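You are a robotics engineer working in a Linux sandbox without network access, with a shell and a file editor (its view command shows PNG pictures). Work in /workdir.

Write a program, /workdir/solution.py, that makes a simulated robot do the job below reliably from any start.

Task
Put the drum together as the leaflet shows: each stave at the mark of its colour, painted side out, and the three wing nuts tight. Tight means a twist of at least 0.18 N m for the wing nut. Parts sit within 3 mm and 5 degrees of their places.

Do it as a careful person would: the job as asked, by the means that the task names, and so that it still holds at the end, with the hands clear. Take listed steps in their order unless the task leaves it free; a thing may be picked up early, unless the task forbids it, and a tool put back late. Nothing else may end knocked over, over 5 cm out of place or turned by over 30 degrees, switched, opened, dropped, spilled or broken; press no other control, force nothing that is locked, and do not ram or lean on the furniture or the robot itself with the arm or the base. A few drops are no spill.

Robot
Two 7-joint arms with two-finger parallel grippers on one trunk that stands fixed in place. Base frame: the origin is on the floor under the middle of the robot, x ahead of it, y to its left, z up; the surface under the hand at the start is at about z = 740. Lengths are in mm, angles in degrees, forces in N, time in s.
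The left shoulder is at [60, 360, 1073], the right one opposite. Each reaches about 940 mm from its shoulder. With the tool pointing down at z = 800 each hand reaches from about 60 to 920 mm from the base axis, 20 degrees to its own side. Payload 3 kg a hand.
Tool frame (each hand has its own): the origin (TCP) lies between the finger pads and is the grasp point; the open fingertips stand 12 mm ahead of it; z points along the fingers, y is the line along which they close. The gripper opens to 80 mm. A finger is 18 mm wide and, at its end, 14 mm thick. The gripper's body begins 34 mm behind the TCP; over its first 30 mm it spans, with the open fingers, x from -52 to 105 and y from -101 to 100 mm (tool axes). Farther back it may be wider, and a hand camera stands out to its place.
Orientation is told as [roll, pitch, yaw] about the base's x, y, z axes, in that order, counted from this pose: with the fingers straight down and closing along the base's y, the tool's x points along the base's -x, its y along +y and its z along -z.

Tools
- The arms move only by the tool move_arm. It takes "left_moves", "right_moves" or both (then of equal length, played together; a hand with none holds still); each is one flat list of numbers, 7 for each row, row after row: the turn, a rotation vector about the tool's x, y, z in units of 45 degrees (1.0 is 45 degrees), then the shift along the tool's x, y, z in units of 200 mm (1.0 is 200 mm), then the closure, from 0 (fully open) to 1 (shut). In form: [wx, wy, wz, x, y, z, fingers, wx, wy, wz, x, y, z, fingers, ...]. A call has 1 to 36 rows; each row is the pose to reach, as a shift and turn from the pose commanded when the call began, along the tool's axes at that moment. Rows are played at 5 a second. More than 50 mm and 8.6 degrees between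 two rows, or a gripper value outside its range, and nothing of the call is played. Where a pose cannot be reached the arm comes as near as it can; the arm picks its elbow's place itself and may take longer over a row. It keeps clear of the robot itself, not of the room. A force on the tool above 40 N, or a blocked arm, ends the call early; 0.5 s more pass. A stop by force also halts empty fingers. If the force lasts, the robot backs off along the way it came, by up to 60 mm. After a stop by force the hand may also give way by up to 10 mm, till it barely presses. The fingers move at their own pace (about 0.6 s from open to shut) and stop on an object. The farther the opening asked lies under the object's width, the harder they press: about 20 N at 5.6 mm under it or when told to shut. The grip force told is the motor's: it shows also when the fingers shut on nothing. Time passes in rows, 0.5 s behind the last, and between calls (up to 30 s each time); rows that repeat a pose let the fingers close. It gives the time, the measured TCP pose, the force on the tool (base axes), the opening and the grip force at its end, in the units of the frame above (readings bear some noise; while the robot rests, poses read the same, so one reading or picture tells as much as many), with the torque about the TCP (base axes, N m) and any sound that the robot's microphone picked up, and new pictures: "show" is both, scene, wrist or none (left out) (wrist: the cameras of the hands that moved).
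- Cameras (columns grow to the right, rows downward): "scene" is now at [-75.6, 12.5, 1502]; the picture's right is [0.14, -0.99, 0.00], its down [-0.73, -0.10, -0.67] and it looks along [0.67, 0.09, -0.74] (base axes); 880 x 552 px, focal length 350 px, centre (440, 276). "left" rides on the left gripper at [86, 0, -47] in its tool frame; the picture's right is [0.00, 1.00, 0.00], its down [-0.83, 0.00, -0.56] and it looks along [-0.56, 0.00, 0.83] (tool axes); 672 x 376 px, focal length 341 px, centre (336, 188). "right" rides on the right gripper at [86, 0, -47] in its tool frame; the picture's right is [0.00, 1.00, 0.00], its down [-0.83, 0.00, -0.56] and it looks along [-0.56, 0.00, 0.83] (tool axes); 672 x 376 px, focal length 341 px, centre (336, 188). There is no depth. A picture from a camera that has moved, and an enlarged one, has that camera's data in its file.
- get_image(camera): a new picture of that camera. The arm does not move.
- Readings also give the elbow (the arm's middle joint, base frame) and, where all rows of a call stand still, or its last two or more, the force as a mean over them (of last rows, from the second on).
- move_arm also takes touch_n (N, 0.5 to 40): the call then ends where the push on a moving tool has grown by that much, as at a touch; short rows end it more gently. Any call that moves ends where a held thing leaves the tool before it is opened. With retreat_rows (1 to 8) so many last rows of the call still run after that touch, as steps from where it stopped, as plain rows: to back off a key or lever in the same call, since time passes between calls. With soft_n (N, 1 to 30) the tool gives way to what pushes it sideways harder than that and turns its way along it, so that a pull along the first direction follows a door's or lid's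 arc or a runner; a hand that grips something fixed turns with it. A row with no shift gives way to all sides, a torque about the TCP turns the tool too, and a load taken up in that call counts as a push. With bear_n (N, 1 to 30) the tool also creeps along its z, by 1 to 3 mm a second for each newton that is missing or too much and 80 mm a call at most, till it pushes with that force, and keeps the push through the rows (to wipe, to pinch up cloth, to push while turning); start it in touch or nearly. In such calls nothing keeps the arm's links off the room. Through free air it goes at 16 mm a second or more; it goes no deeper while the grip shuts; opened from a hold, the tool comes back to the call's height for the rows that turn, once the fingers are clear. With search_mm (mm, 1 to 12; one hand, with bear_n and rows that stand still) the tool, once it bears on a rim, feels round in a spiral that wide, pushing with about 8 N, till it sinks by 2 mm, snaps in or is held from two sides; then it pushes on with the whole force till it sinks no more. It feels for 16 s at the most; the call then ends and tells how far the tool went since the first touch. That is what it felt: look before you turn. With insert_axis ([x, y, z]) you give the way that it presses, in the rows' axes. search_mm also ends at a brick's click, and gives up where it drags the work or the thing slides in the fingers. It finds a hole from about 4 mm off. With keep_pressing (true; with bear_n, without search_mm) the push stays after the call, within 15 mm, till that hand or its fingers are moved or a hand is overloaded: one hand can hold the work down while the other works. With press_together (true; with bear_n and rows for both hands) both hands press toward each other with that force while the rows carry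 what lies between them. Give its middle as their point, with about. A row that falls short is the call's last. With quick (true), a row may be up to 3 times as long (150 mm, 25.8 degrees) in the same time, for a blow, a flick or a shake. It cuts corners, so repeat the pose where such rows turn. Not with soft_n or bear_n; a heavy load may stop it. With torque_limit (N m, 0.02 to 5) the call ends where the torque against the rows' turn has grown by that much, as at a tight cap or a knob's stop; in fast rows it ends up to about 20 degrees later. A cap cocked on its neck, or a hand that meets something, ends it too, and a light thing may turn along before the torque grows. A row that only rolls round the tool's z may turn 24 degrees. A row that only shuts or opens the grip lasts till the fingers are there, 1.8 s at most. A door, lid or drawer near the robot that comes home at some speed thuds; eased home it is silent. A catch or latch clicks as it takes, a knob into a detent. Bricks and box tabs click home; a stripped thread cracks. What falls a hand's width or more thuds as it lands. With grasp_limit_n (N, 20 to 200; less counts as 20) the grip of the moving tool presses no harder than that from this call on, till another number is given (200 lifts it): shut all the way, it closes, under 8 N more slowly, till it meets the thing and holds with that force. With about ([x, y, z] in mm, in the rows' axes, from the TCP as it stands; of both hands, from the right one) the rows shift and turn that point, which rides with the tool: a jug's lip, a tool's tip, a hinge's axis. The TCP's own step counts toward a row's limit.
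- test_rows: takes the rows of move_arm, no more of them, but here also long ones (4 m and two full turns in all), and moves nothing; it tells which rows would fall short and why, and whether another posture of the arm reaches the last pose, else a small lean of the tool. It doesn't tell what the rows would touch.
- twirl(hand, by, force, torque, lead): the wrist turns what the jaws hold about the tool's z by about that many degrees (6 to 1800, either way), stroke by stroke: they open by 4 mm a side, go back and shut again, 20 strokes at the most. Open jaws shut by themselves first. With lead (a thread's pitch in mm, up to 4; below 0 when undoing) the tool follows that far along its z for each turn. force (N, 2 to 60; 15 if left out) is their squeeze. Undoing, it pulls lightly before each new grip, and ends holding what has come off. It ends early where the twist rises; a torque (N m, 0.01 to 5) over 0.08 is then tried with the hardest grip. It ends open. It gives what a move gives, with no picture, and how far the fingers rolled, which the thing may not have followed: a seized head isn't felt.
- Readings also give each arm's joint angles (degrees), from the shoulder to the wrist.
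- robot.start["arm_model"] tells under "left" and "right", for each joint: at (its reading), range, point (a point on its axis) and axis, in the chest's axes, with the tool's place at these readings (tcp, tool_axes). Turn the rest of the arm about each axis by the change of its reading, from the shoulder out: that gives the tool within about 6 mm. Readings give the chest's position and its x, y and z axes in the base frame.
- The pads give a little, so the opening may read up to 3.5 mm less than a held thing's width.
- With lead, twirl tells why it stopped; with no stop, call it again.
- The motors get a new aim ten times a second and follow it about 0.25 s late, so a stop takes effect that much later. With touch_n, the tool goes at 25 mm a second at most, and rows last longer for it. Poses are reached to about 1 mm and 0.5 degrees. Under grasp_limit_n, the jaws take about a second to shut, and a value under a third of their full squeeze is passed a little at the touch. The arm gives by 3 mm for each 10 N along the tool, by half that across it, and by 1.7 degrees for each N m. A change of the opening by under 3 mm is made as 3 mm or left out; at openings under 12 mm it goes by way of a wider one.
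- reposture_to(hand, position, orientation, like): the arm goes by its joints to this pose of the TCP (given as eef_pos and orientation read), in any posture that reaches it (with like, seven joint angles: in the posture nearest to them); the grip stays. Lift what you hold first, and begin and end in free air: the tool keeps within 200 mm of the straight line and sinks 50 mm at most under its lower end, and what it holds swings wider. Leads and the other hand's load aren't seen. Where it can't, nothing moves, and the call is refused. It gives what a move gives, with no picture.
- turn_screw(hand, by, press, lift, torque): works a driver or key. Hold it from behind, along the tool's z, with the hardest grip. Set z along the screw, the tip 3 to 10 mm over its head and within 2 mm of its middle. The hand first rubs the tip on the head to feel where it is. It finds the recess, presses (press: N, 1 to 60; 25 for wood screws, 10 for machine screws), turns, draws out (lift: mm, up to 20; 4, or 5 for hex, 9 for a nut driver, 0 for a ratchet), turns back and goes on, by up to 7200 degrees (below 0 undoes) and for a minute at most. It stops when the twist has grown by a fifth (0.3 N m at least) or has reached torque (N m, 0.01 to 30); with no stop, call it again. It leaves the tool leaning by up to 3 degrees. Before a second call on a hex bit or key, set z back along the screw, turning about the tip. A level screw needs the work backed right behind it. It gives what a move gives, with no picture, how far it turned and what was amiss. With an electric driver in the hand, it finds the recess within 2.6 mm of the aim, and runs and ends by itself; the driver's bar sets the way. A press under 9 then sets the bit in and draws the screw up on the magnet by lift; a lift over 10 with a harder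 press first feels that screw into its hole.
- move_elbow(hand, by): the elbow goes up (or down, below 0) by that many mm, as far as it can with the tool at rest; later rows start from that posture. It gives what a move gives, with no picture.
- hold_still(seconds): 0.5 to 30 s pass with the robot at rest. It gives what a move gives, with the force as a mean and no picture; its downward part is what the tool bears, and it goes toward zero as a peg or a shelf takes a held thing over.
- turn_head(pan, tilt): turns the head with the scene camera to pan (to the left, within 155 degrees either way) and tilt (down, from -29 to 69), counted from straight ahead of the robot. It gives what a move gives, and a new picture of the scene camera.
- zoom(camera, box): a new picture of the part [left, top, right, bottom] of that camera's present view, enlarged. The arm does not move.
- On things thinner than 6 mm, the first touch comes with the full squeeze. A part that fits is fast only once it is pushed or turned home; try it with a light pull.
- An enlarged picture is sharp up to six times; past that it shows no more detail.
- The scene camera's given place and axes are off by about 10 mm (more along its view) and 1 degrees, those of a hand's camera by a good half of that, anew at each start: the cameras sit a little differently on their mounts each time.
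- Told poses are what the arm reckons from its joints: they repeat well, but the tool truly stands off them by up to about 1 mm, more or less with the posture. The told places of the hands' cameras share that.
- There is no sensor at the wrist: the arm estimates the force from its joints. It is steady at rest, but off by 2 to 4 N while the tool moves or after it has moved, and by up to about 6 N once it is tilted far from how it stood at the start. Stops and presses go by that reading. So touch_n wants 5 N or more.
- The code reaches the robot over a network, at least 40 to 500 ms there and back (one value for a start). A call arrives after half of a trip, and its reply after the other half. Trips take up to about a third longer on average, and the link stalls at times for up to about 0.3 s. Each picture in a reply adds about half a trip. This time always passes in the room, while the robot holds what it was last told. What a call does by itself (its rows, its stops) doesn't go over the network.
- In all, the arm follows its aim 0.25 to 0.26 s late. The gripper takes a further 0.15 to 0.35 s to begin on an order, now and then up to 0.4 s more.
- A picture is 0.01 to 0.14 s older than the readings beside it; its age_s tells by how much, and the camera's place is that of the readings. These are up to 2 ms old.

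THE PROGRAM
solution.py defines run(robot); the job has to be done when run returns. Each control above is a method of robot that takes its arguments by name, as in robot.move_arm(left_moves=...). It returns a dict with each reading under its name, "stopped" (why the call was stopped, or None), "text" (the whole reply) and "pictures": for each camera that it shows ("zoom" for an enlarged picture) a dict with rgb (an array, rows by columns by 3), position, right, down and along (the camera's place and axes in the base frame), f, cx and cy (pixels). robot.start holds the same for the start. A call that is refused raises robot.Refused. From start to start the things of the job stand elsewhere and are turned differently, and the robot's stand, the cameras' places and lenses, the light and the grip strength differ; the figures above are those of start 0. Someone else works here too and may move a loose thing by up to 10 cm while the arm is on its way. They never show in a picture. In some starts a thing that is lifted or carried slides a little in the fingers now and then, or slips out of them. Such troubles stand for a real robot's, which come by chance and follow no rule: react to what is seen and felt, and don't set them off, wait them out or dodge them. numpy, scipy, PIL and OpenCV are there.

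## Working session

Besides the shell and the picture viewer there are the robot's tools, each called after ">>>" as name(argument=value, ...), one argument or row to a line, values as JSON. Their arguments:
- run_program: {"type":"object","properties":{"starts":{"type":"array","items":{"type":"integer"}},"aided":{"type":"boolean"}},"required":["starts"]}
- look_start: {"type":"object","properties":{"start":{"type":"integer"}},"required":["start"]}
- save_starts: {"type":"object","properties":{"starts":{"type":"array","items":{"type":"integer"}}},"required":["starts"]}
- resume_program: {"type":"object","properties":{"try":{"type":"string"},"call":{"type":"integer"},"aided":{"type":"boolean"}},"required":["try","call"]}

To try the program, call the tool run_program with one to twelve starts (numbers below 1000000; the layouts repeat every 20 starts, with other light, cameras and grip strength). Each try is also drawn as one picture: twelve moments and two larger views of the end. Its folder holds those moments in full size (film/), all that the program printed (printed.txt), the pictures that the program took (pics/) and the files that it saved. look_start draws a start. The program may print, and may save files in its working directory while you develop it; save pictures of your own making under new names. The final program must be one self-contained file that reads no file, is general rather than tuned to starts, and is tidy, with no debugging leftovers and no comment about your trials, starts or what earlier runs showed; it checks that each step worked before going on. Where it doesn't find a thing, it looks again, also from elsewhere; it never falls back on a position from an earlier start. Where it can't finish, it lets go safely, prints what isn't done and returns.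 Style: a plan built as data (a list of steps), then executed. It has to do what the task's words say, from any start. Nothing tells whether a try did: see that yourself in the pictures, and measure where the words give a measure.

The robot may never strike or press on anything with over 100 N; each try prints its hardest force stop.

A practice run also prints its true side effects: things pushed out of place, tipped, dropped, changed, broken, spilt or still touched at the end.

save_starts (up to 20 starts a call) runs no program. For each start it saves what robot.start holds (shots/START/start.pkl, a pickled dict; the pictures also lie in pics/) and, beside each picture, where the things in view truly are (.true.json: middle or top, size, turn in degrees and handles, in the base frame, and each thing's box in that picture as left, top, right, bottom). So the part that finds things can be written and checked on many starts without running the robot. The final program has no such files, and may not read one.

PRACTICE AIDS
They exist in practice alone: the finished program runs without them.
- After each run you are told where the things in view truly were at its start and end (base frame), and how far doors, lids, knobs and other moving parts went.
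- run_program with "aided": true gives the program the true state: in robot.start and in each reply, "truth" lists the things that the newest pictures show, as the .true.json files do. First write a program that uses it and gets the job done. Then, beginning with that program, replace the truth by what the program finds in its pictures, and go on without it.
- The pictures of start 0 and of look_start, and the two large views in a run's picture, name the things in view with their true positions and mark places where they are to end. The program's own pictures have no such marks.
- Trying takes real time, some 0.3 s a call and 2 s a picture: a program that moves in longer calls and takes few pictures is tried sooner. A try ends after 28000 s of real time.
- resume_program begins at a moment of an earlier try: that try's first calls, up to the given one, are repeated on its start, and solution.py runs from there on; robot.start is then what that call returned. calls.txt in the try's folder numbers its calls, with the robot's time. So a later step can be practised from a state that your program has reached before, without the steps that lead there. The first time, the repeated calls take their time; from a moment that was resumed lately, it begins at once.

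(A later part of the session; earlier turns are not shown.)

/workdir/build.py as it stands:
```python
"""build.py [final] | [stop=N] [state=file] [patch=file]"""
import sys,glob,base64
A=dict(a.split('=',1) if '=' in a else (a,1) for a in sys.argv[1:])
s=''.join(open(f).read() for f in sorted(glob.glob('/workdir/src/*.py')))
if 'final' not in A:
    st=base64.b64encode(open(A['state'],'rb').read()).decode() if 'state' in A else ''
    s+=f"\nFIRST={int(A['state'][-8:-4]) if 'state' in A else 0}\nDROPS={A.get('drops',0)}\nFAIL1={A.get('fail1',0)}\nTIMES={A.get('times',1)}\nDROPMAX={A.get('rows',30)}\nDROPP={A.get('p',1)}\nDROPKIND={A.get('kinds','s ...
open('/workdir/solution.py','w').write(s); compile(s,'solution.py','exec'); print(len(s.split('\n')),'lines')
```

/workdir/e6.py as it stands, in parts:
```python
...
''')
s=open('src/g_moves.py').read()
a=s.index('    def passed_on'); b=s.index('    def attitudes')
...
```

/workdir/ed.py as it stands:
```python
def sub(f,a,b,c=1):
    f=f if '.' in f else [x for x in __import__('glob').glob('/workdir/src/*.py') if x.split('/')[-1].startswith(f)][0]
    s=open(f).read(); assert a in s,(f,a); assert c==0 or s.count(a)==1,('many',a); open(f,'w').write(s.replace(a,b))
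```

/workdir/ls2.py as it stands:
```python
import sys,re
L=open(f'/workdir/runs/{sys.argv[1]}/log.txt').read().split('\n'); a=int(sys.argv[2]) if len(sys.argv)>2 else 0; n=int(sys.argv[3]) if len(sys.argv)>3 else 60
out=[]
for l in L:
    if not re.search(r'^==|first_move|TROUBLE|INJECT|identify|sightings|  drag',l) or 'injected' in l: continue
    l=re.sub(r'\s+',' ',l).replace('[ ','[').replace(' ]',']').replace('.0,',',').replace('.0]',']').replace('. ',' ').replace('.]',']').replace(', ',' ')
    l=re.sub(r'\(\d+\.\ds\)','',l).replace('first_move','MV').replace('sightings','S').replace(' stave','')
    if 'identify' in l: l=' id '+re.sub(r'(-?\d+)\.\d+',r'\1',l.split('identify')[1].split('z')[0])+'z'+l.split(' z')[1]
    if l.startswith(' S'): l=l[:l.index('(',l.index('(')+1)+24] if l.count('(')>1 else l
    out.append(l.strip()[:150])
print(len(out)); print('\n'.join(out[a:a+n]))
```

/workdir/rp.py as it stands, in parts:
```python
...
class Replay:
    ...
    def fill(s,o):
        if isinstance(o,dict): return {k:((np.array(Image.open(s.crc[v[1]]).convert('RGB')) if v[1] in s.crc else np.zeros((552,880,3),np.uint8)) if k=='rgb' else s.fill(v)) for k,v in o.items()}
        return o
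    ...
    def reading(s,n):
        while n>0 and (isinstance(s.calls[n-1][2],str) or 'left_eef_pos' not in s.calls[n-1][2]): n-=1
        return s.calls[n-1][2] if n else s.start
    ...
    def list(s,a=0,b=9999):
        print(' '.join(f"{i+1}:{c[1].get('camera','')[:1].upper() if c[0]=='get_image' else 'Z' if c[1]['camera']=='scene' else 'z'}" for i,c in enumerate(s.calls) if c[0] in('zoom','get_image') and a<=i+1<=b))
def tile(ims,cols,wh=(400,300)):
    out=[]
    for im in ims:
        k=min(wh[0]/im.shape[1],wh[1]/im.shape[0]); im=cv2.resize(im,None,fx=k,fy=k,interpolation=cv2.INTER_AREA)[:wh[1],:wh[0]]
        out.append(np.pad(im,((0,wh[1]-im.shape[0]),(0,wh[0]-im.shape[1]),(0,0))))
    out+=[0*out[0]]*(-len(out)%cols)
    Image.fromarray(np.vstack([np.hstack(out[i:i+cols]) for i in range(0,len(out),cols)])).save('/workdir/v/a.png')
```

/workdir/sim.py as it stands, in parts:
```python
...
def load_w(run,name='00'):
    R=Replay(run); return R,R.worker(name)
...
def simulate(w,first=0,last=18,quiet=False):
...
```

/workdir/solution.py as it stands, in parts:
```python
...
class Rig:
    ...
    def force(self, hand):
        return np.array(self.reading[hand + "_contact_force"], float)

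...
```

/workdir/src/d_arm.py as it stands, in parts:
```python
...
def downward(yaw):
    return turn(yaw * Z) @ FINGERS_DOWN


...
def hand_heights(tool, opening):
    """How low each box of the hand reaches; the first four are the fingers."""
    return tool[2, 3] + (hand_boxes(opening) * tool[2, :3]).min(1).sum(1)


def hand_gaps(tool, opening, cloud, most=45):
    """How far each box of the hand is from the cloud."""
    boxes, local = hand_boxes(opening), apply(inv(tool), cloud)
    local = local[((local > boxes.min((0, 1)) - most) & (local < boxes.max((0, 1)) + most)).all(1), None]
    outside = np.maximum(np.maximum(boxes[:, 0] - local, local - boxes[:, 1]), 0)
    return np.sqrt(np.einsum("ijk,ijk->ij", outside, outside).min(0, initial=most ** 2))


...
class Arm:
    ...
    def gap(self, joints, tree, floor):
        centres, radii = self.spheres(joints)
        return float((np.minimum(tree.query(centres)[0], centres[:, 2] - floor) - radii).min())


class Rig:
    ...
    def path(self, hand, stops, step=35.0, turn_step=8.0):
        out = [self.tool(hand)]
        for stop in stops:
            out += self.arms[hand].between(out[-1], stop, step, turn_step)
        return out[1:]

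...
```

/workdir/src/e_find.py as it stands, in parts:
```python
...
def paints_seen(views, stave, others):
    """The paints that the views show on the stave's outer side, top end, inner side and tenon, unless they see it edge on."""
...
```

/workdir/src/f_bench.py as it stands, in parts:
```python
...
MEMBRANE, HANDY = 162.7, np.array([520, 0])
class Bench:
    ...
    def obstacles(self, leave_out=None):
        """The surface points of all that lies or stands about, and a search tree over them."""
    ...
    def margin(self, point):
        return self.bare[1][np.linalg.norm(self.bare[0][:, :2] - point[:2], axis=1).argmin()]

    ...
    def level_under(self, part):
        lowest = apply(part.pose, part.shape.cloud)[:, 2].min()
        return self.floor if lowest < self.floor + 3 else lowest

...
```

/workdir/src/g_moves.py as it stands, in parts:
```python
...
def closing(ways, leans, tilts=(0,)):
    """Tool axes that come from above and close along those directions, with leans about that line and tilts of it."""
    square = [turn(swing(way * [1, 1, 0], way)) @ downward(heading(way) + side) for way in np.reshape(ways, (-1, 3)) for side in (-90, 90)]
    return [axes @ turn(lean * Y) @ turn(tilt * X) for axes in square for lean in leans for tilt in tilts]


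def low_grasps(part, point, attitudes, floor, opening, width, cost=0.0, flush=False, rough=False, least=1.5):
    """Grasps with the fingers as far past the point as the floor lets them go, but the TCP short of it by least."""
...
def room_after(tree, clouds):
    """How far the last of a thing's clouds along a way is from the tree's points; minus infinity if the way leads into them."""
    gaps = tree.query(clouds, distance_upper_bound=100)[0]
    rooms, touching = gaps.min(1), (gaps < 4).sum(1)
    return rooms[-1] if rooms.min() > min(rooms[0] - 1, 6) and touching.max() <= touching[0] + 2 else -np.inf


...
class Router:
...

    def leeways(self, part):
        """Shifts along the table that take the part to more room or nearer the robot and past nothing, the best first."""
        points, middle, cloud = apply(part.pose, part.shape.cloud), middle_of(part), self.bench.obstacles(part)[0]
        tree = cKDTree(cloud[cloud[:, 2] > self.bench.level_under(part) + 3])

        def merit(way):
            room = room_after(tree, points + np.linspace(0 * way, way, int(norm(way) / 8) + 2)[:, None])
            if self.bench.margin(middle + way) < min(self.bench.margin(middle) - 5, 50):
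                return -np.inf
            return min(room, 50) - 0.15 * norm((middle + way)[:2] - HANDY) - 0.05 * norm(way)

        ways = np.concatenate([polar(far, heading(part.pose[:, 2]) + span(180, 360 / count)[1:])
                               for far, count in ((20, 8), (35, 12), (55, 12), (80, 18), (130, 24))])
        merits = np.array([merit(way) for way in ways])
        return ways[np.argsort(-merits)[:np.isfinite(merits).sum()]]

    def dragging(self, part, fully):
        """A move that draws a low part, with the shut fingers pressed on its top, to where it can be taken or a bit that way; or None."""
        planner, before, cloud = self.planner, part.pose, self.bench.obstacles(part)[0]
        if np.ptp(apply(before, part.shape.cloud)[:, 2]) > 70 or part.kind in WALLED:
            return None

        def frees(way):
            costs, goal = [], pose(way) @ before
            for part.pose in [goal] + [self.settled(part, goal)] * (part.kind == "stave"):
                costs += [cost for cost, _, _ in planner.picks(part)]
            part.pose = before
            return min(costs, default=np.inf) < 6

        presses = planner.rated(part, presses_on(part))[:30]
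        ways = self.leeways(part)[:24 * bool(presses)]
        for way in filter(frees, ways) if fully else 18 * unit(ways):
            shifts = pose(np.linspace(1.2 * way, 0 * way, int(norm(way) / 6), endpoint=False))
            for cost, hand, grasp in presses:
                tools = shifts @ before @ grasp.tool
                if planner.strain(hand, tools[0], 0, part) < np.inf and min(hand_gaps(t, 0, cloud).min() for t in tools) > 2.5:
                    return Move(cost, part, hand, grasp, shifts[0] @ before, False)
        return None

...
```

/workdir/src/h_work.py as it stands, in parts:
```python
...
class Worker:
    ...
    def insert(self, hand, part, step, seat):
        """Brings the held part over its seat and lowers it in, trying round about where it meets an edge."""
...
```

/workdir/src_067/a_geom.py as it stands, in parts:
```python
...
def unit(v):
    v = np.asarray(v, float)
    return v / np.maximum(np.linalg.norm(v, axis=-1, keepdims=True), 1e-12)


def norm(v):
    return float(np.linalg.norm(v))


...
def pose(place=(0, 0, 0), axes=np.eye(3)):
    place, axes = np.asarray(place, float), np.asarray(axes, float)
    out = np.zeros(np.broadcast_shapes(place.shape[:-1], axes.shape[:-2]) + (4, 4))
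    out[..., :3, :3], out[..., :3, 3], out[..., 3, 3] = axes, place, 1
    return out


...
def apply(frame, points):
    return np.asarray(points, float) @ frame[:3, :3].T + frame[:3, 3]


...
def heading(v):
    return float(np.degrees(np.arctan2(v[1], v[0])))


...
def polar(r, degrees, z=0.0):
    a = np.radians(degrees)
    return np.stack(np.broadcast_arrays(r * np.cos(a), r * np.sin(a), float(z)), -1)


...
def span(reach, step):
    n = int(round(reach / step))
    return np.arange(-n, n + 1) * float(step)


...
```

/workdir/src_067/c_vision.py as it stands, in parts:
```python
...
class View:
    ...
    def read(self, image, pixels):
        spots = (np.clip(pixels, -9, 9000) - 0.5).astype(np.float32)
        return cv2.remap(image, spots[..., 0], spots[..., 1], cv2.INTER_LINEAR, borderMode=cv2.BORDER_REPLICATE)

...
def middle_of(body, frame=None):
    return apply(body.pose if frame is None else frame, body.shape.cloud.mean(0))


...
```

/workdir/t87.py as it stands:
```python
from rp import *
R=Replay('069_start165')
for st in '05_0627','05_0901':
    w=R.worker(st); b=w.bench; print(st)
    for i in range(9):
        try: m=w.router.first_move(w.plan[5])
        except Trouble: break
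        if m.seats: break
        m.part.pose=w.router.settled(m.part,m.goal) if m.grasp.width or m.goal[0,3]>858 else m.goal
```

```bash
cd /workdir && python - <<'E'
from ed import sub
s=open('src/g_moves.py').read()
a=s.index('    def leeways(self, part):'); b=s.index('    def dragging(self, part, fully):')
s=s[:a]+'''    def leeways(self, part, onward):
        """Shifts along the table that take the part past nothing to more room or nearer the robot, the best first.

        With onward, a shift also counts by where a second one can lead from there.
        """
        points, middle, cloud = apply(part.pose, part.shape.cloud), middle_of(part), self.bench.obstacles(part)[0]
        tree = cKDTree(cloud[cloud[:, 2] > self.bench.level_under(part) + 3])

        def merit(start, way):
            room = room_after(tree, points + np.linspace(start, start + way, int(norm(way) / 8) + 2)[:, None])
            if self.bench.margin(middle + start + way) < min(self.bench.margin(middle) - 5, 50):
                return -np.inf
            return min(room, 50) - 0.15 * norm((middle + start + way)[:2] - HANDY) - 0.05 * (norm(start) + norm(way))

        ways = np.concatenate([polar(far, heading(part.pose[:, 2]) + span(180, 360 / count)[1:])
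                               for far, count in ((20, 8), (35, 12), (55, 12), (80, 18), (130, 24), (175, 12))])
        merits = np.array([merit(0 * way, way) for way in ways])
        for k in np.flatnonzero(np.isfinite(merits) & onward):
            further = polar(70, heading(HANDY - (middle + ways[k])[:2]) + span(60, 30))
            merits[k] = max(merits[k], *(merit(ways[k], way) - 5 for way in further))
        return ways[np.argsort(-merits)[:np.isfinite(merits).sum()]]

'''+s[b:]
open('src/g_moves.py','w').write(s)
sub('g_','''        ways = self.leeways(part)[:24 * bool(presses)]
        for way in filter(frees, ways) if fully else 18 * unit(ways):
''','''        ways = self.leeways(part, not fully)[:24] if presses else []
        for way in filter(frees, ways) if fully else (far * unit(w) for w in ways for far in (norm(w), norm(w) / 2 + 9, 18)):
''')
sub('g_','to where it can be taken or a bit that way; or None.','to where it can be taken or only toward more room; or None.')
E
grep -n "def heading" -A3 src/a_geom.py; sed -i 's/range(9)/range(7)/' t87.py; timeout 400 python t87.py 2>&1 | cut -c1-250 | tail -20
```

```text
84:def heading(v):
85-    return float(np.degrees(np.arctan2(v[1], v[0])))
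86-
87-
05_0627
  first_move blue stave [815. 205. 880.   0.   0.  93.] 1.9 left grasp [  0.   0.  -4.  19.  -0. 179.] ('stage', [449.0, 35.0, 803.0, 29.0, -66.0, 42.0])  (15.6s)
  first_move blue stave [761. 358. 880.  -1.  -2.  93.] 1.73 left grasp [  0.   0.  -4.  40.  -0. 175.] ('stage', [445.0, -106.0, 803.0, 29.0, -66.0, 42.0])  (15.9s)
  first_move blue stave [719. 278. 880.  -1.  -2.  94.] 2.19 left grasp [  0.   0.  -4. -62.   0. 169.] ('stage', [796.0, 141.0, 803.0, -56.0, 53.0, 81.0])  (15.7s)
  first_move white stave [849. 237. 757.  87.  27. -22.] 0.56 left grasp [ -9.  24. -90. -84. -40.  35.] ('stage', [861.0, 27.0, 757.0, 87.0, 27.0, -22.0])  (15.2s)
  first_move blue stave [ 796.  145.  746.    4. -125. -125.] 3.34 left grasp [ 17.   9. -26. -70.  68.  68.] ('stage', [486.0, 303.0, 746.0, 44.0, -99.0, -98.0])  (6.4s)
  first_move white stave [861.  27. 746.  90.   3.   3.] 2.2 left grasp [   3.   20. -113.  -91.  -51.  -25.] ('stage', [806.0, -9.0, 746.0, 90.0, 3.0, 3.0])  (2.8s)
  first_move white stave [806.  -9. 746.  90.   3.   3.] 3.6 left grasp [  -0.    6. -110.  -69.  -69.  -69.] seat PASS (0.5s)
05_0901
  first_move blue stave [815. 205. 880.   0.   0.  93.] 1.9 left grasp [  0.   0.  -4.  19.  -0. 179.] ('stage', [449.0, 35.0, 803.0, 29.0, -66.0, 42.0])  (10.4s)
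  first_move blue stave [719. 278. 880.  -1.  -2.  94.] 1.82 left grasp [  0.   0.  -4.  40.  -0. 175.] ('stage', [445.0, -106.0, 803.0, 30.0, -66.0, 42.0])  (16.3s)
  first_move white stave [860. 199. 747.  90.   3.   2.] 0.73 left grasp [  5.  20. -65. -90. -16.  11.] ('stage', [866.0, 83.0, 747.0, 90.0, 3.0, 2.0])  (16.0s)
  first_move white stave [866.  83. 746.  90.   2.   2.] 1.86 left grasp [   1.   20. -117.   36. -110. -108.] ('stage', [869.0, 17.0, 746.0, 90.0, 2.0, 2.0])  (14.3s)
  first_move white stave [869.  17. 746.  90.   2.   2.] 2.33 left grasp [   1.   20. -117.   36. -110. -108.] ('stage', [804.0, 14.0, 746.0, 90.0, 2.0, 2.0])  (5.2s)
  first_move white stave [804.  14. 746.  90.   2.   2.] 3.03 left grasp [   0.    6. -110.  -69.  -69.  -69.] seat PASS (0.2s)
```

```bash
cd /workdir && (timeout 280 python sim.py 0 > s0.txt 2>&1 & timeout 280 python sim.py 1 > s1.txt 2>&1; wait); cat s0.txt s1.txt | cut -c1-140 | tail -22; python build.py state=runs/069_start165/state_05_0627.bin stop=7
```

```text
100 [] [(652, -360, 0), (560, -338, 0), (744, -373, 0)] l0.6 r0.4 l0.8 l0.9 r0.8 l1.1 r>l1.0 r>l0.6 r>l0.4 []
102 [] [(822, -364, 0), (560, -323, 0), (711, -326, 0)] l0.6 r0.4 l0.8 r0.9 r0.7 r0.9 r>l1.0 r>l0.6 r>l0.5 []
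104 [] [(688, -247, 0), (635, -238, 1), (843, -180, 0)] r0.6 r0.4 l0.8 r0.9 r0.7 r0.7 r1.1 r>r0.6 r>r0.8 []
106 [] [(652, -202, 0), (594, -174, 1), (746, -195, 0)] r0.6 r0.4 l0.8 r1.3 r1.1 r0.7 l1.1 r>r1.0 r>r0.8 []
108 [] [(637, -369, 0), (794, -322, 0), (723, -334, 1)] l0.6 r0.4 l0.8 r0.9 r0.6 r0.8 r1.2 r>l0.6 r>l0.5 []
110 [] [(558, -224, 0), (836, -238, 0), (676, -223, 0)] r0.6 r0.5 l0.8 l0.9 r1.0 r0.7 r>l0.7 r>r1.3 r>r0.4 []
112 [] [(579, -282, 0), (397, -298, 0), (714, -301, 0)] r0.6 r0.4 l0.8 l0.7 r0.7 r0.7 l>l0.5 r>l0.5 r>l0.5 []
114 [] [(844, -352, 0), (668, -346, 1), (486, -349, 0)] l0.6 r0.4 l0.8 r0.9 r0.7 r0.8 r1.2 r>l0.6 r>r>l0.4 []
116 [] [(589, -301, 1), (733, -296, 0), (665, -275, 0)] r0.6 r0.4 l0.8 r0.8 r>(16s)r0.6 r>r0.6 r0.7 r>l0.5 r>l0.4 []
118 [] [(628, -264, 0), (806, -215, 0), (702, -246, 0)] l0.6 r0.5 l0.8 l0.6 l0.7 r0.6 r>l0.6 r>l0.7 r>r0.5 []
101 [] [(672, -301, 1), (729, -281, 0), (592, -272, 0)] l0.6 r0.4 l0.8 l0.8 r0.7 r0.6 r0.7 r>l0.5 r>r0.4 []
103 [] [(681, -350, 1), (620, -350, 1), (839, -350, 0)] r0.6 r0.4 l0.8 l0.9 r0.6 r1.4 r1.2 r0.7 r>l0.4 []
105 [] [(629, -382, 0), (677, -321, 0), (915, -278, 0)] l0.6 r0.4 l0.8 r0.9 r0.7 r0.7 r>l1.0 r>l0.6 r>r>l0.5 []
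107 [] [(612, -334, 1), (661, -358, 1), (827, -350, 0)] l0.6 r0.5 l0.8 r0.9 r0.7 r0.8 r1.1 r0.6 r>l0.6 []
109 [] [(592, -241, 0), (678, -222, 0), (667, -286, 0)] l0.6 r0.4 l0.8 l0.8 r0.7 r0.7 r>l0.6 r>r0.5 r>r0.7 []
111 [] [(692, -306, 0), (744, -295, 0), (884, -290, 0)] l0.6 r0.5 l0.8 l1.4 r0.9 r0.7 r>l1.4 r>l0.6 r>(21s)r>l0.6 []
113 [] [(684, -294, 1), (575, -289, 0), (745, -303, 0)] r0.6 r0.4 l0.8 r0.6 r0.7 l0.7 r0.7 r>r0.5 r>(9s)r>r0.5 []
115 [] [(606, -246, 0), (696, -240, 1), (887, -179, 0)] l0.6 r0.4 l0.8 l0.6 l0.8 r>(8s)r0.6 r>l0.6 r>l0.7 r>l>r0.5 []
117 [] [(655, -301, 0), (523, -333, 0), (740, -293, 0)] r0.6 r0.4 l0.8 l0.8 l0.8 r0.9 r>l0.5 r>l0.4 r>l>r0.5 []
2959 lines
```

>>> resume_program(
  try="runs/069_start165",
  call=627,
)

```text
start 165: the program ran to its end; ended at 4486 s after 823 calls; force stops 0; side effects: tambora stave4 is still touched; picture: runs/070_start165/film.png
truly, at the start (base frame, mm): drum base middle [644.0, 5.0, 840.0], turned -90.0 degrees; red stave middle [714.0, 356.0, 814.0], turned -87.0 degrees; white stave middle [764.0, 281.0, 814.0], turned -87.0 degrees; blue stave middle [815.0, 205.0, 814.0], turned -87.0 degrees; red stave middle [769.0, 203.0, 814.0], turned -87.0 degrees; white stave middle [806.0, 361.0, 814.0], turned -87.0 degrees; blue stave middle [718.0, 278.0, 814.0], turned -87.0 degrees; red stave middle [810.0, 283.0, 814.0], turned -87.0 degrees; white stave middle [723.0, 200.0, 814.0], turned -87.0 degrees; blue stave middle [760.0, 359.0, 814.0], turned -87.0 degrees; bearing ring middle [525.0, -210.0, 750.0], turned -90.0 degrees; drum head middle [712.0, -200.0, 751.0], turned 1.0 degrees; tension hoop middle [544.0, 267.0, 748.0], turned -60.0 degrees; buffer middle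 [506.0, -331.0, 746.0], turned 77.0 degrees; buffer middle [583.0, -321.0, 746.0], turned -165.0 degrees; buffer middle [571.0, -361.0, 746.0], turned -162.0 degrees
truly, at the end (base frame, mm): drum base middle [644.0, 5.0, 840.0], turned -90.0 degrees; red stave middle [662.0, 61.0, 820.0], turned 151.0 degrees; white stave middle [580.0, -36.0, 820.0], turned -50.0 degrees; blue stave middle [506.0, 61.0, 745.0], turned 136.0 degrees; red stave middle [565.0, 6.0, 820.0], turned -91.0 degrees; white stave middle [88.0, -87.0, 806.0], turned 36.0 degrees; blue stave middle [718.0, 278.0, 814.0], turned -87.0 degrees; red stave middle [662.0, -50.0, 820.0], turned 30.0 degrees; white stave middle [619.0, 68.0, 820.0], turned -170.0 degrees; blue stave middle [760.0, 359.0, 814.0], turned -87.0 degrees; bearing ring middle [525.0, -210.0, 750.0], turned -90.0 degrees; drum head middle [712.0, -200.0, 751.0], turned 1.0 degrees; tension hoop middle [544.0, 267.0, 748.0], turned -60.0 degrees; buffer middle [506.0, -331.0, 746.0], turned 77.0 degrees; buffer middle [583.0, -321.0, 746.0], turned -165.0 degrees; buffer middle [571.0, -361.0, 746.0], turned -162.0 degrees
the white stave is not to be found
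the white stave is not to be found
the white stave is not to be found
the white stave cannot be taken where it is
the white stave cannot be taken where it is
the white stave cannot be taken where it is
the white stave cannot be taken where it is
['white stave', 'blue stave', 'blue stave', 'blue stave', 'ring', 'head', 'hoop', 'buffer', 'buffer', 'buffer', 'nut', 'nut', 'nut', 'running down of the nuts', 'tightening of the nuts']
```

```bash
cd /workdir; python build.py; python ls2.py 070_start165 | grep -v "^S " | head -40 | cut -c1-150; grep -nE "^  # " runs/070_start165/log.txt | sed -n 1,75p | cut -c1-175 | grep -vE "1100\.|1099\.|113[0-9]\." | head -56
```

```text
2959 lines
112
== step 5 white call 627 t 1704.1
MV blue [815 205 880 0 0 93] 1.9 left grasp [0 0 -4 19 -0 179] ('stage' [449 35 803 29 -66 42])
== survey call 646 t 1760.4
id  [460 13 746 85 -34 -33] z [-0.69 -0.72 0] y [-0 0 1]
!! TROUBLE the white is not to be found
== survey call 843 t 2380.6
id  [460 13 746 85 -34 -33] z [-0.69 -0.72 -0] y [-0.01 0.01 1]
== step 5 white call 1021 t 2988.2
!! TROUBLE the white is not to be found
== survey call 1021 t 2988.2
id  [459 12 746 85 -34 -33] z [-0.69 -0.72 -0] y [-0.01 0.01 1]
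7:  # 633 l 6  t 1737.7 [814.5, 213.5, 913.1] [-0.1, -12.1, -87.0] F [-0.4, -1.2, 0.1] M [0.15, -0.13, -0.08] w 26.6 0.2 
9:  # 635 l 2  t 1739.2 [814.1, 208.7, 902.0] [0.1, -11.3, -86.7] F [0.8, 1.1, 0.6] M [-0.1, -0.09, -0.26] w 26.6 0.1 
10:  # 636 l 7 {'touch_n': 7.0} t 1741.3 [814.2, 204.6, 875.4] [0.1, -11.3, -86.7] F [0.3, 0.4, 1.6] M [-0.03, -0.22, -0.16] w 26.6 0.1 
11:  # 637 l 2  t 1742.7 [814.2, 204.6, 875.6] [0.1, -11.3, -86.7] F [0.7, 0.5, 1.7] M [-0.03, -0.16, -0.16] w 10.3 30.2 
12:  # 638 l 5 {'touch_n': 14} t 1744.4 [814.3, 204.3, 900.5] [0.1, -11.3, -86.7] F [-0.9, -0.2, -0.2] M [-0.01, -0.23, -0.34] w 10.3 30.3 
13:  # 639 l 19  t 1749.1 [452.8, 39.1, 1021.1] [0.3, 57.9, -131.8] F [-0.8, 1.0, 0.3] M [-0.21, 0.14, -0.11] w 10.3 30.2 
14:  # 640 l 8  t 1751.4 [452.1, 38.2, 826.5] [-0.1, 58.0, -132.1] F [-0.7, 0.8, 0.2] M [-0.23, 0.17, -0.12] w 10.3 30.4 
16:  # 642 l 4 {'touch_n': 7.0} t 1753.3 [453.6, 37.3, 811.8] [0.6, 58.4, -131.0] F [0.4, 0.4, 1.3] M [-0.24, 0.37, -0.08] w 10.3 29.7 
17:  # 643 l 11 {'touch_n': 5} t 1756.2 [453.1, 37.5, 801.1] [0.6, 58.4, -131.1] F [-0.2, 0.3, 1.6] M [-0.23, 0.33, -0.04] w 10.3 30.1 
18:  # 644 l 2  t 1757.3 [453.0, 37.7, 802.0] [0.6, 58.4, -131.0] F [-0.5, 0.3, 0.4] M [-0.15, 0.3, -0.1] w 10.3 29.9 
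19:  # 645 l 2  t 1758.7 [453.1, 37.7, 802.0] [0.6, 58.4, -131.1] F [-0.4, 0.4, 0.8] M [-0.15, 0.29, -0.11] w 26.2 0.0 
20:  # 646 l 5  t 1760.4 [431.0, 13.3, 822.5] [0.6, 58.4, -131.0] F [-0.7, 1.8, 0.4] M [-0.21, 0.21, -0.26] w 26.2 0.1 
22:  # 647 l 31  t 1767.3 [381.9, 600.9, 1098.2] [-0.2, 0.3, -0.2] F [0.2, -0.9, -0.1] M [0.15, -0.15, -0.18] w 26.2 0.0 
25:  # 654 l 17  t 1774.9 [641.7, 92.2, 1098.4] [0.2, -0.1, -97.0] F [0.4, 0.6, 1.2] M [-0.15, 0.1, -0.27] w 79.4 0.1 
26:  # 655 l 4  t 1776.4 [640.5, 94.4, 989.4] [0.1, 0.3, -96.9] F [0.4, -0.5, -0.5] M [0.04, -0.1, -0.16] w 79.4 0.1 
27:  # 657 l 19  t 1781.2 [557.7, -43.9, 990.0] [0.0, 0.0, 33.2] F [0.1, 1.3, 0.4] M [0.0, -0.05, -0.14] w 79.4 0.1 
42:  # 659 l 21  t 1802.5 [593.7, 81.9, 989.7] [-0.1, -0.4, -122.9] F [-0.2, 0.8, 0.3] M [-0.19, -0.25, -0.19] w 79.4 0.0 
43:  # 660 l 5  t 1804.2 [600.8, 107.0, 989.7] [-0.1, -0.3, -154.1] F [-0.4, 0.4, 0.1] M [-0.06, -0.2, -0.15] w 79.4 0.1 
44:  # 661 l 2  t 1805.2 [600.8, 106.7, 983.9] [0.1, 0.1, -154.0] F [-0.6, 1.7, 2.0] M [-0.26, -0.06, -0.07] w 79.4 0.0 
45:  # 664 l 14  t 1809.2 [450.1, 152.0, 983.7] [-0.1, -0.3, -58.8] F [1.5, 0.2, -0.9] M [0.06, 0.06, -0.27] w 79.4 0.0 
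46:  # 665 l 2  t 1810.2 [450.0, 150.9, 983.5] [0.2, 0.2, -58.9] F [-0.8, 0.6, 0.6] M [-0.11, -0.18, -0.21] w 79.4 0.1 
47:  # 668 l 14  t 1814.2 [418.1, -2.5, 983.3] [0.1, 0.0, 36.0] F [-1.2, 0.9, -0.1] M [-0.07, -0.06, -0.05] w 79.4 0.2 
53:  # 675 r 20  t 1852.4 [782.9, -176.9, 1098.6] [0.1, 0.1, 139.8] F [0.4, -0.4, -0.7] M [0.07, 0.03, -0.15] w 80.2 0.0 
54:  # 676 r 4  t 1853.9 [793.6, -175.7, 987.2] [0.3, 0.0, 139.2] F [2.5, 0.2, -1.2] M [0.07, 0.22, -0.08] w 80.2 0.0 
55:  # 679 r 14  t 1857.8 [785.7, -145.9, 986.9] [0.3, -0.4, 44.6] F [0.2, -1.1, -0.8] M [0.12, -0.06, -0.23] w 80.2 0.1 
56:  # 680 r 2  t 1858.9 [785.8, -146.1, 986.9] [-0.1, -0.1, 44.7] F [0.0, -0.7, -1.3] M [0.03, -0.08, -0.18] w 80.2 0.1 
57:  # 683 r 14  t 1862.9 [752.8, -23.0, 986.5] [-0.3, -0.3, -50.6] F [-0.1, -0.3, 1.1] M [0.07, -0.09, -0.1] w 80.2 0.0 
59:  # 686 r 21  t 1887.6 [694.8, -37.9, 1013.3] [0.1, -0.2, 108.4] F [-1.6, -0.2, -1.3] M [0.02, -0.11, -0.05] w 80.2 0.1 
60:  # 687 r 6  t 1889.5 [680.3, -41.4, 1013.1] [-0.1, 0.1, 148.1] F [1.7, 0.4, 0.1] M [0.04, 0.16, -0.14] w 80.2 0.1 
61:  # 690 r 14  t 1893.4 [662.9, -43.9, 1013.5] [0.2, 0.0, 53.1] F [-0.1, -0.4, 0.4] M [0.21, -0.06, -0.21] w 80.2 0.0 
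62:  # 691 r 2  t 1894.5 [662.7, -45.0, 1012.5] [0.2, 0.0, 53.1] F [-0.2, -0.6, 0.0] M [0.17, -0.06, -0.14] w 80.2 0.1 
63:  # 694 r 14  t 1898.5 [660.9, -25.4, 1012.7] [0.1, -0.1, -42.2] F [-0.9, 0.6, -0.2] M [0.06, -0.18, -0.18] w 80.2 0.0 
66:  # 698 r 1  t 1923.4 [381.9, -601.6, 1101.2] [-0.1, 0.0, 0.1] F [-1.0, -0.5, -0.5] M [-0.01, -0.19, -0.24] w 80.2 0.0 
69:  # 702 l 4  t 1932.3 [815.2, 384.1, 989.0] [0.2, -0.1, -69.3] F [0.5, -0.1, 1.5] M [-0.08, 0.07, -0.16] w 79.4 0.0 
70:  # 704 l 19  t 1937.0 [803.3, 224.5, 990.4] [0.1, -0.1, 60.7] F [-0.7, 1.1, 2.0] M [-0.11, -0.06, -0.01] w 79.4 0.0 
86:  # 706 l 18  t 1955.5 [379.2, 600.2, 1098.0] [-0.1, 0.0, -0.1] F [-0.2, -0.8, 2.0] M [0.13, -0.08, -0.26] w 79.4 0.0 
90:  # 711 r 4  t 1966.6 [739.4, -47.2, 999.5] [0.0, 0.1, 148.2] F [0.8, 0.4, 0.2] M [-0.09, -0.04, -0.22] w 80.2 0.1 
91:  # 714 r 14  t 1970.5 [656.9, -64.8, 999.1] [0.1, -0.2, 53.8] F [0.9, 0.4, -0.6] M [0.01, -0.02, -0.16] w 80.2 0.0 
92:  # 715 r 2  t 1971.5 [656.7, -63.6, 999.5] [0.1, -0.2, 53.3] F [0.7, 0.7, -0.5] M [0.03, -0.1, -0.17] w 80.2 0.1 
93:  # 718 r 14  t 1975.5 [648.2, 20.4, 999.0] [-0.2, 0.1, -41.4] F [0.8, -0.2, -0.4] M [0.07, 0.0, -0.09] w 80.2 0.1 
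94:  # 719 r 2  t 1976.5 [648.3, 20.3, 999.1] [-0.1, 0.1, -41.3] F [0.9, -0.2, -0.4] M [0.06, 0.01, -0.07] w 80.2 0.1 
100:  # 727 l 4  t 2010.7 [795.4, 549.1, 986.2] [-0.1, 0.1, -111.0] F [-0.7, 0.4, 2.0] M [-0.02, -0.04, -0.08] w 79.4 0.1 
101:  # 730 l 14  t 2014.7 [777.1, 513.8, 987.8] [-0.4, -0.2, -16.2] F [0.4, 0.4, 0.9] M [0.04, 0.18, -0.25] w 79.4 0.1 
102:  # 733 l 14  t 2018.6 [834.2, 390.1, 986.5] [0.3, -0.3, 79.3] F [-0.8, 0.6, 1.1] M [-0.08, 0.11, -0.19] w 79.4 0.1 
103:  # 734 l 2  t 2019.7 [834.1, 390.0, 986.7] [-0.3, 0.2, 78.7] F [-1.1, 0.8, 1.4] M [-0.11, -0.16, -0.16] w 79.4 0.1 
105:  # 737 l 21  t 2041.3 [815.2, 465.8, 987.1] [-0.1, 0.0, -77.0] F [-0.6, -1.0, 1.6] M [0.15, -0.12, -0.09] w 79.4 0.0 
106:  # 738 l 6  t 2043.2 [810.7, 485.1, 987.2] [-0.2, 0.2, -116.0] F [-1.3, -1.2, 0.8] M [0.22, -0.19, -0.14] w 79.4 0.1 
107:  # 741 l 14  t 2047.1 [781.4, 450.0, 987.1] [-0.3, -0.1, -21.1] F [1.0, 1.3, -0.5] M [-0.1, 0.17, -0.11] w 79.4 0.1 
108:  # 742 l 2  t 2048.2 [781.4, 450.0, 987.0] [0.2, 0.1, -21.2] F [1.0, 0.2, 0.7] M [0.09, 0.18, -0.05] w 79.4 0.0 
109:  # 745 l 14  t 2052.1 [834.8, 324.0, 987.2] [-0.1, 0.2, 73.9] F [-0.1, 1.0, 1.6] M [-0.02, 0.15, -0.11] w 79.4 0.0 
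111:  # 748 l 20  t 2073.8 [707.1, 401.5, 990.2] [0.1, -0.1, -68.4] F [0.1, 0.2, 2.1] M [0.17, 0.0, -0.08] w 79.4 0.1 
112:  # 750 l 19  t 2078.5 [698.4, 242.2, 989.0] [0.1, 0.1, 61.8] F [-0.7, 1.9, 1.2] M [-0.2, 0.04, -0.2] w 79.4 0.1 
113:  # 751 l 2  t 2079.6 [698.5, 242.4, 990.1] [0.1, 0.1, 61.7] F [0.1, 1.7, 1.0] M [-0.22, 0.2, -0.23] w 79.4 0.1 
129:  # 753 l 21  t 2097.7 [796.1, 496.6, 991.0] [0.0, 0.4, -97.6] F [-0.7, 0.1, 1.7] M [0.04, -0.24, -0.04] w 79.4 0.2 
130:  # 754 l 3  t 2098.9 [805.1, 522.1, 991.2] [-0.1, 0.5, -113.6] F [-0.5, -0.8, 0.7] M [0.03, -0.1, -0.31] w 79.4 0.1 
131:  # 755 l 2  t 2100.0 [804.3, 521.7, 987.4] [0.2, 0.0, -113.1] F [-0.5, -0.2, 0.4] M [-0.04, -0.1, -0.21] w 79.4 0.0 
```

```bash
cd /workdir && python - <<'E' 2>&1 | tail -8 | cut -c1-300
import sys; sys.path.insert(0,'/workdir')
from rp import *
R=Replay('070_start165')
ims=[R.start['pictures'][k]['rgb'] for k in R.start.get('pictures',{})]
for c in 634,703,705:
    r=R.fill(R.calls[c-1][2]); ims.append(list(r['pictures'].values())[0]['rgb'])
tile(ims[-4:],2,(600,340)); print(len(ims))
E
grep -nE "^ *(51[5-9]|52[0-3]|53[0-4])\b" runs/070_start165/calls.txt | cut -c1-200 | head; echo; grep -nE "^ *(52[0-3])\b" runs/069_start165/calls.txt | cut -c1-200 | head -4
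```

```text
4
515:515 1426.1 s move_arm
516:516 1426.2 s get_image
517:517 1427.5 s move_arm
518:518 1429.6 s move_arm
519:519 1431.1 s move_arm
520:520 1432.8 s move_arm
521:521 1437.8 s move_arm
522:522 1438.9 s move_arm
523:523 1443.6 s move_arm
530:530 1451.2 s move_arm

520:520 1433.3 s move_arm
521:521 1435.3 s move_arm
522:522 1436.4 s move_arm
523:523 1440.3 s move_arm
```

View /workdir/v/a.png

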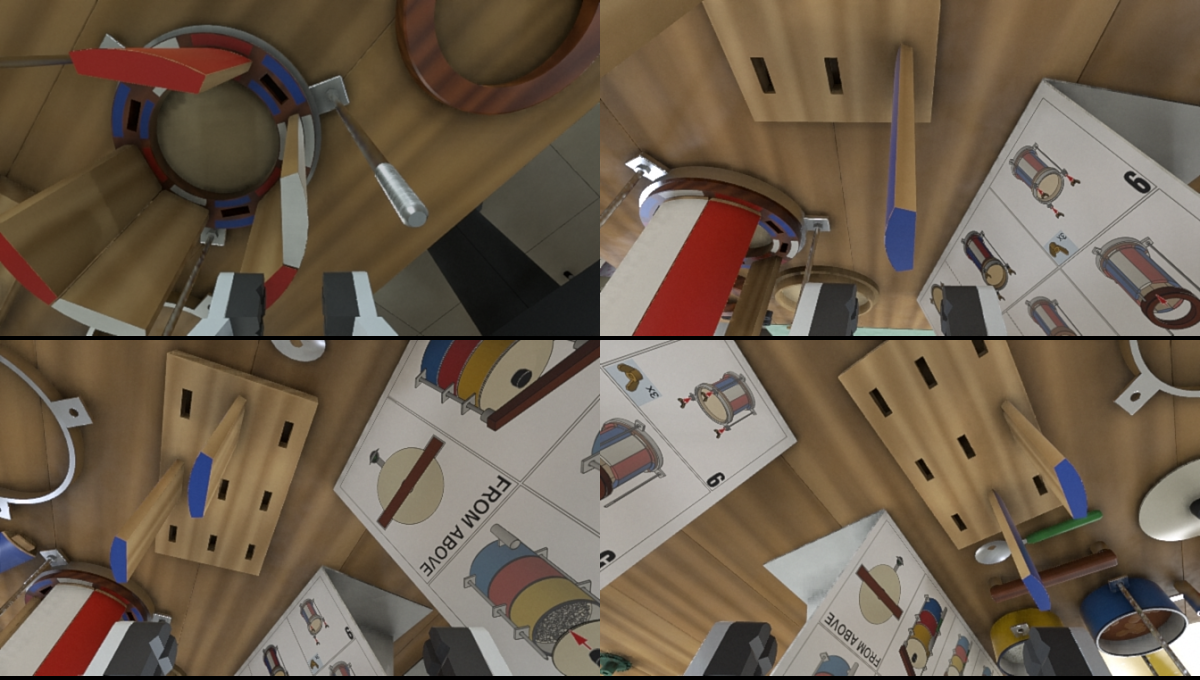

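```bash
cd /workdir && python - <<'E'
from ed import sub
sub('d_','''    def force(self, hand):
        return np.array(self.reading[hand + "_contact_force"], float)

''','')
E
python build.py final; awk 'length>135 {print NR": "$0}' solution.py; timeout 100 python - <<'E' | cut -c1-150
import sys; sys.path.insert(0,'/workdir')
from sim import *
run=glob.glob('runs/04[12]_start119')[0]; t=time.time()
R,w=load_w(run[5:]); print(' '.join(simulate(w,9)),time.time()-t)
E
```

```text
2814 lines
1245:     return np.prod([0.75 + 0.25 * np.mean([(paint == "wood") == (k > 1) for paint in paints] or [1]) for k, paints in enumerate(faces)])
1701:     square = [turn(swing(way * [1, 1, 0], way)) @ downward(heading(way) + side) for way in np.reshape(ways, (-1, 3)) for side in (-90, 90)]
1774:             + low_grasps(buffer, point, closing(polar(1, np.arange(0, 180, 10)), span(36, 9), (0, -9, 9)), floor, 28, 19, 0, True, True)
1857:         """Those of the grasps that can be made, as (cost, hand, grasp), the easiest first. One that takes more than the part is hard."""
1882:             least = min(least, *hand_gaps(tool, opening, cloud), *hand_heights(tool, opening) - floor, arm.gap(joints, tree, floor) + 8)
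2211:         """A move that draws a low part, with the shut fingers pressed on its top, to where it can be taken or only toward more room; or None."""
r0.6 r0.4 l0.8 r0.8 r0.8 r0.9 r0.8 r0.7 r>r0.4 14.480225563049316
```

```bash
cd /workdir && python - <<'E'
from ed import sub
sub('e_','''    faces = paints_seen(views, stave, others)
    return np.prod([0.75 + 0.25 * np.mean([(paint == "wood") == (k > 1) for paint in paints] or [1]) for k, paints in enumerate(faces)])
''','''    faces = enumerate(paints_seen(views, stave, others))
    return np.prod([0.75 + 0.25 * np.mean([(paint == "wood") == (k > 1) for paint in paints] or [1]) for k, paints in faces])
''')
sub('g_','''downward(heading(way) + side) for way in np.reshape(ways, (-1, 3)) for side in (-90, 90)]''','''downward(heading(way) + side)
              for way in np.reshape(ways, (-1, 3)) for side in (-90, 90)]''')
sub('g_','''        return low_grasps(buffer, 6 * Z, closing(polar(1, np.arange(0, 180, 30)), leans), floor, 34, 19) \\
            + low_grasps(buffer, point, closing(polar(1, np.arange(0, 180, 10)), span(36, 9), (0, -9, 9)), floor, 28, 19, 0, True, True)
''','''        ways = polar(1, np.arange(0, 180, 10))
        return low_grasps(buffer, 6 * Z, closing(ways[::3], leans), floor, 34, 19) \\
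            + low_grasps(buffer, point, closing(ways, span(36, 9), (0, -9, 9)), floor, 28, 19, 0, True, True)
''')
sub('g_','''the easiest first. One that takes more than the part is hard."""''','''the easiest first. Taking more than the part is hard."""''')
sub('g_','''            least = min(least, *hand_gaps(tool, opening, cloud), *hand_heights(tool, opening) - floor, arm.gap(joints, tree, floor) + 8)
''','''            least = min(least, *hand_gaps(tool, opening, cloud), *hand_heights(tool, opening) - floor)
            least = min(least, arm.gap(joints, tree, floor) + 8)
''')
sub('g_','''"""A move that draws a low part, with the shut fingers pressed on its top, to where it can be taken or only toward more room; or None."""''','''"""A move that draws a low part by the shut fingers on its top: to where it can be taken, or only toward more room."""''')
E
python build.py && cp -r src src_071 && timeout 100 python - <<'E' | cut -c1-150
import sys; sys.path.insert(0,'/workdir')
from sim import *
run=glob.glob('runs/04[12]_start119')[0]; t=time.time()
R,w=load_w(run[5:]); print(' '.join(simulate(w,9)),time.time()-t)
E
```

```text
2960 lines
r0.6 r0.4 l0.8 r0.8 r0.8 r0.9 r0.8 r0.7 r>r0.4 13.538396120071411
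```

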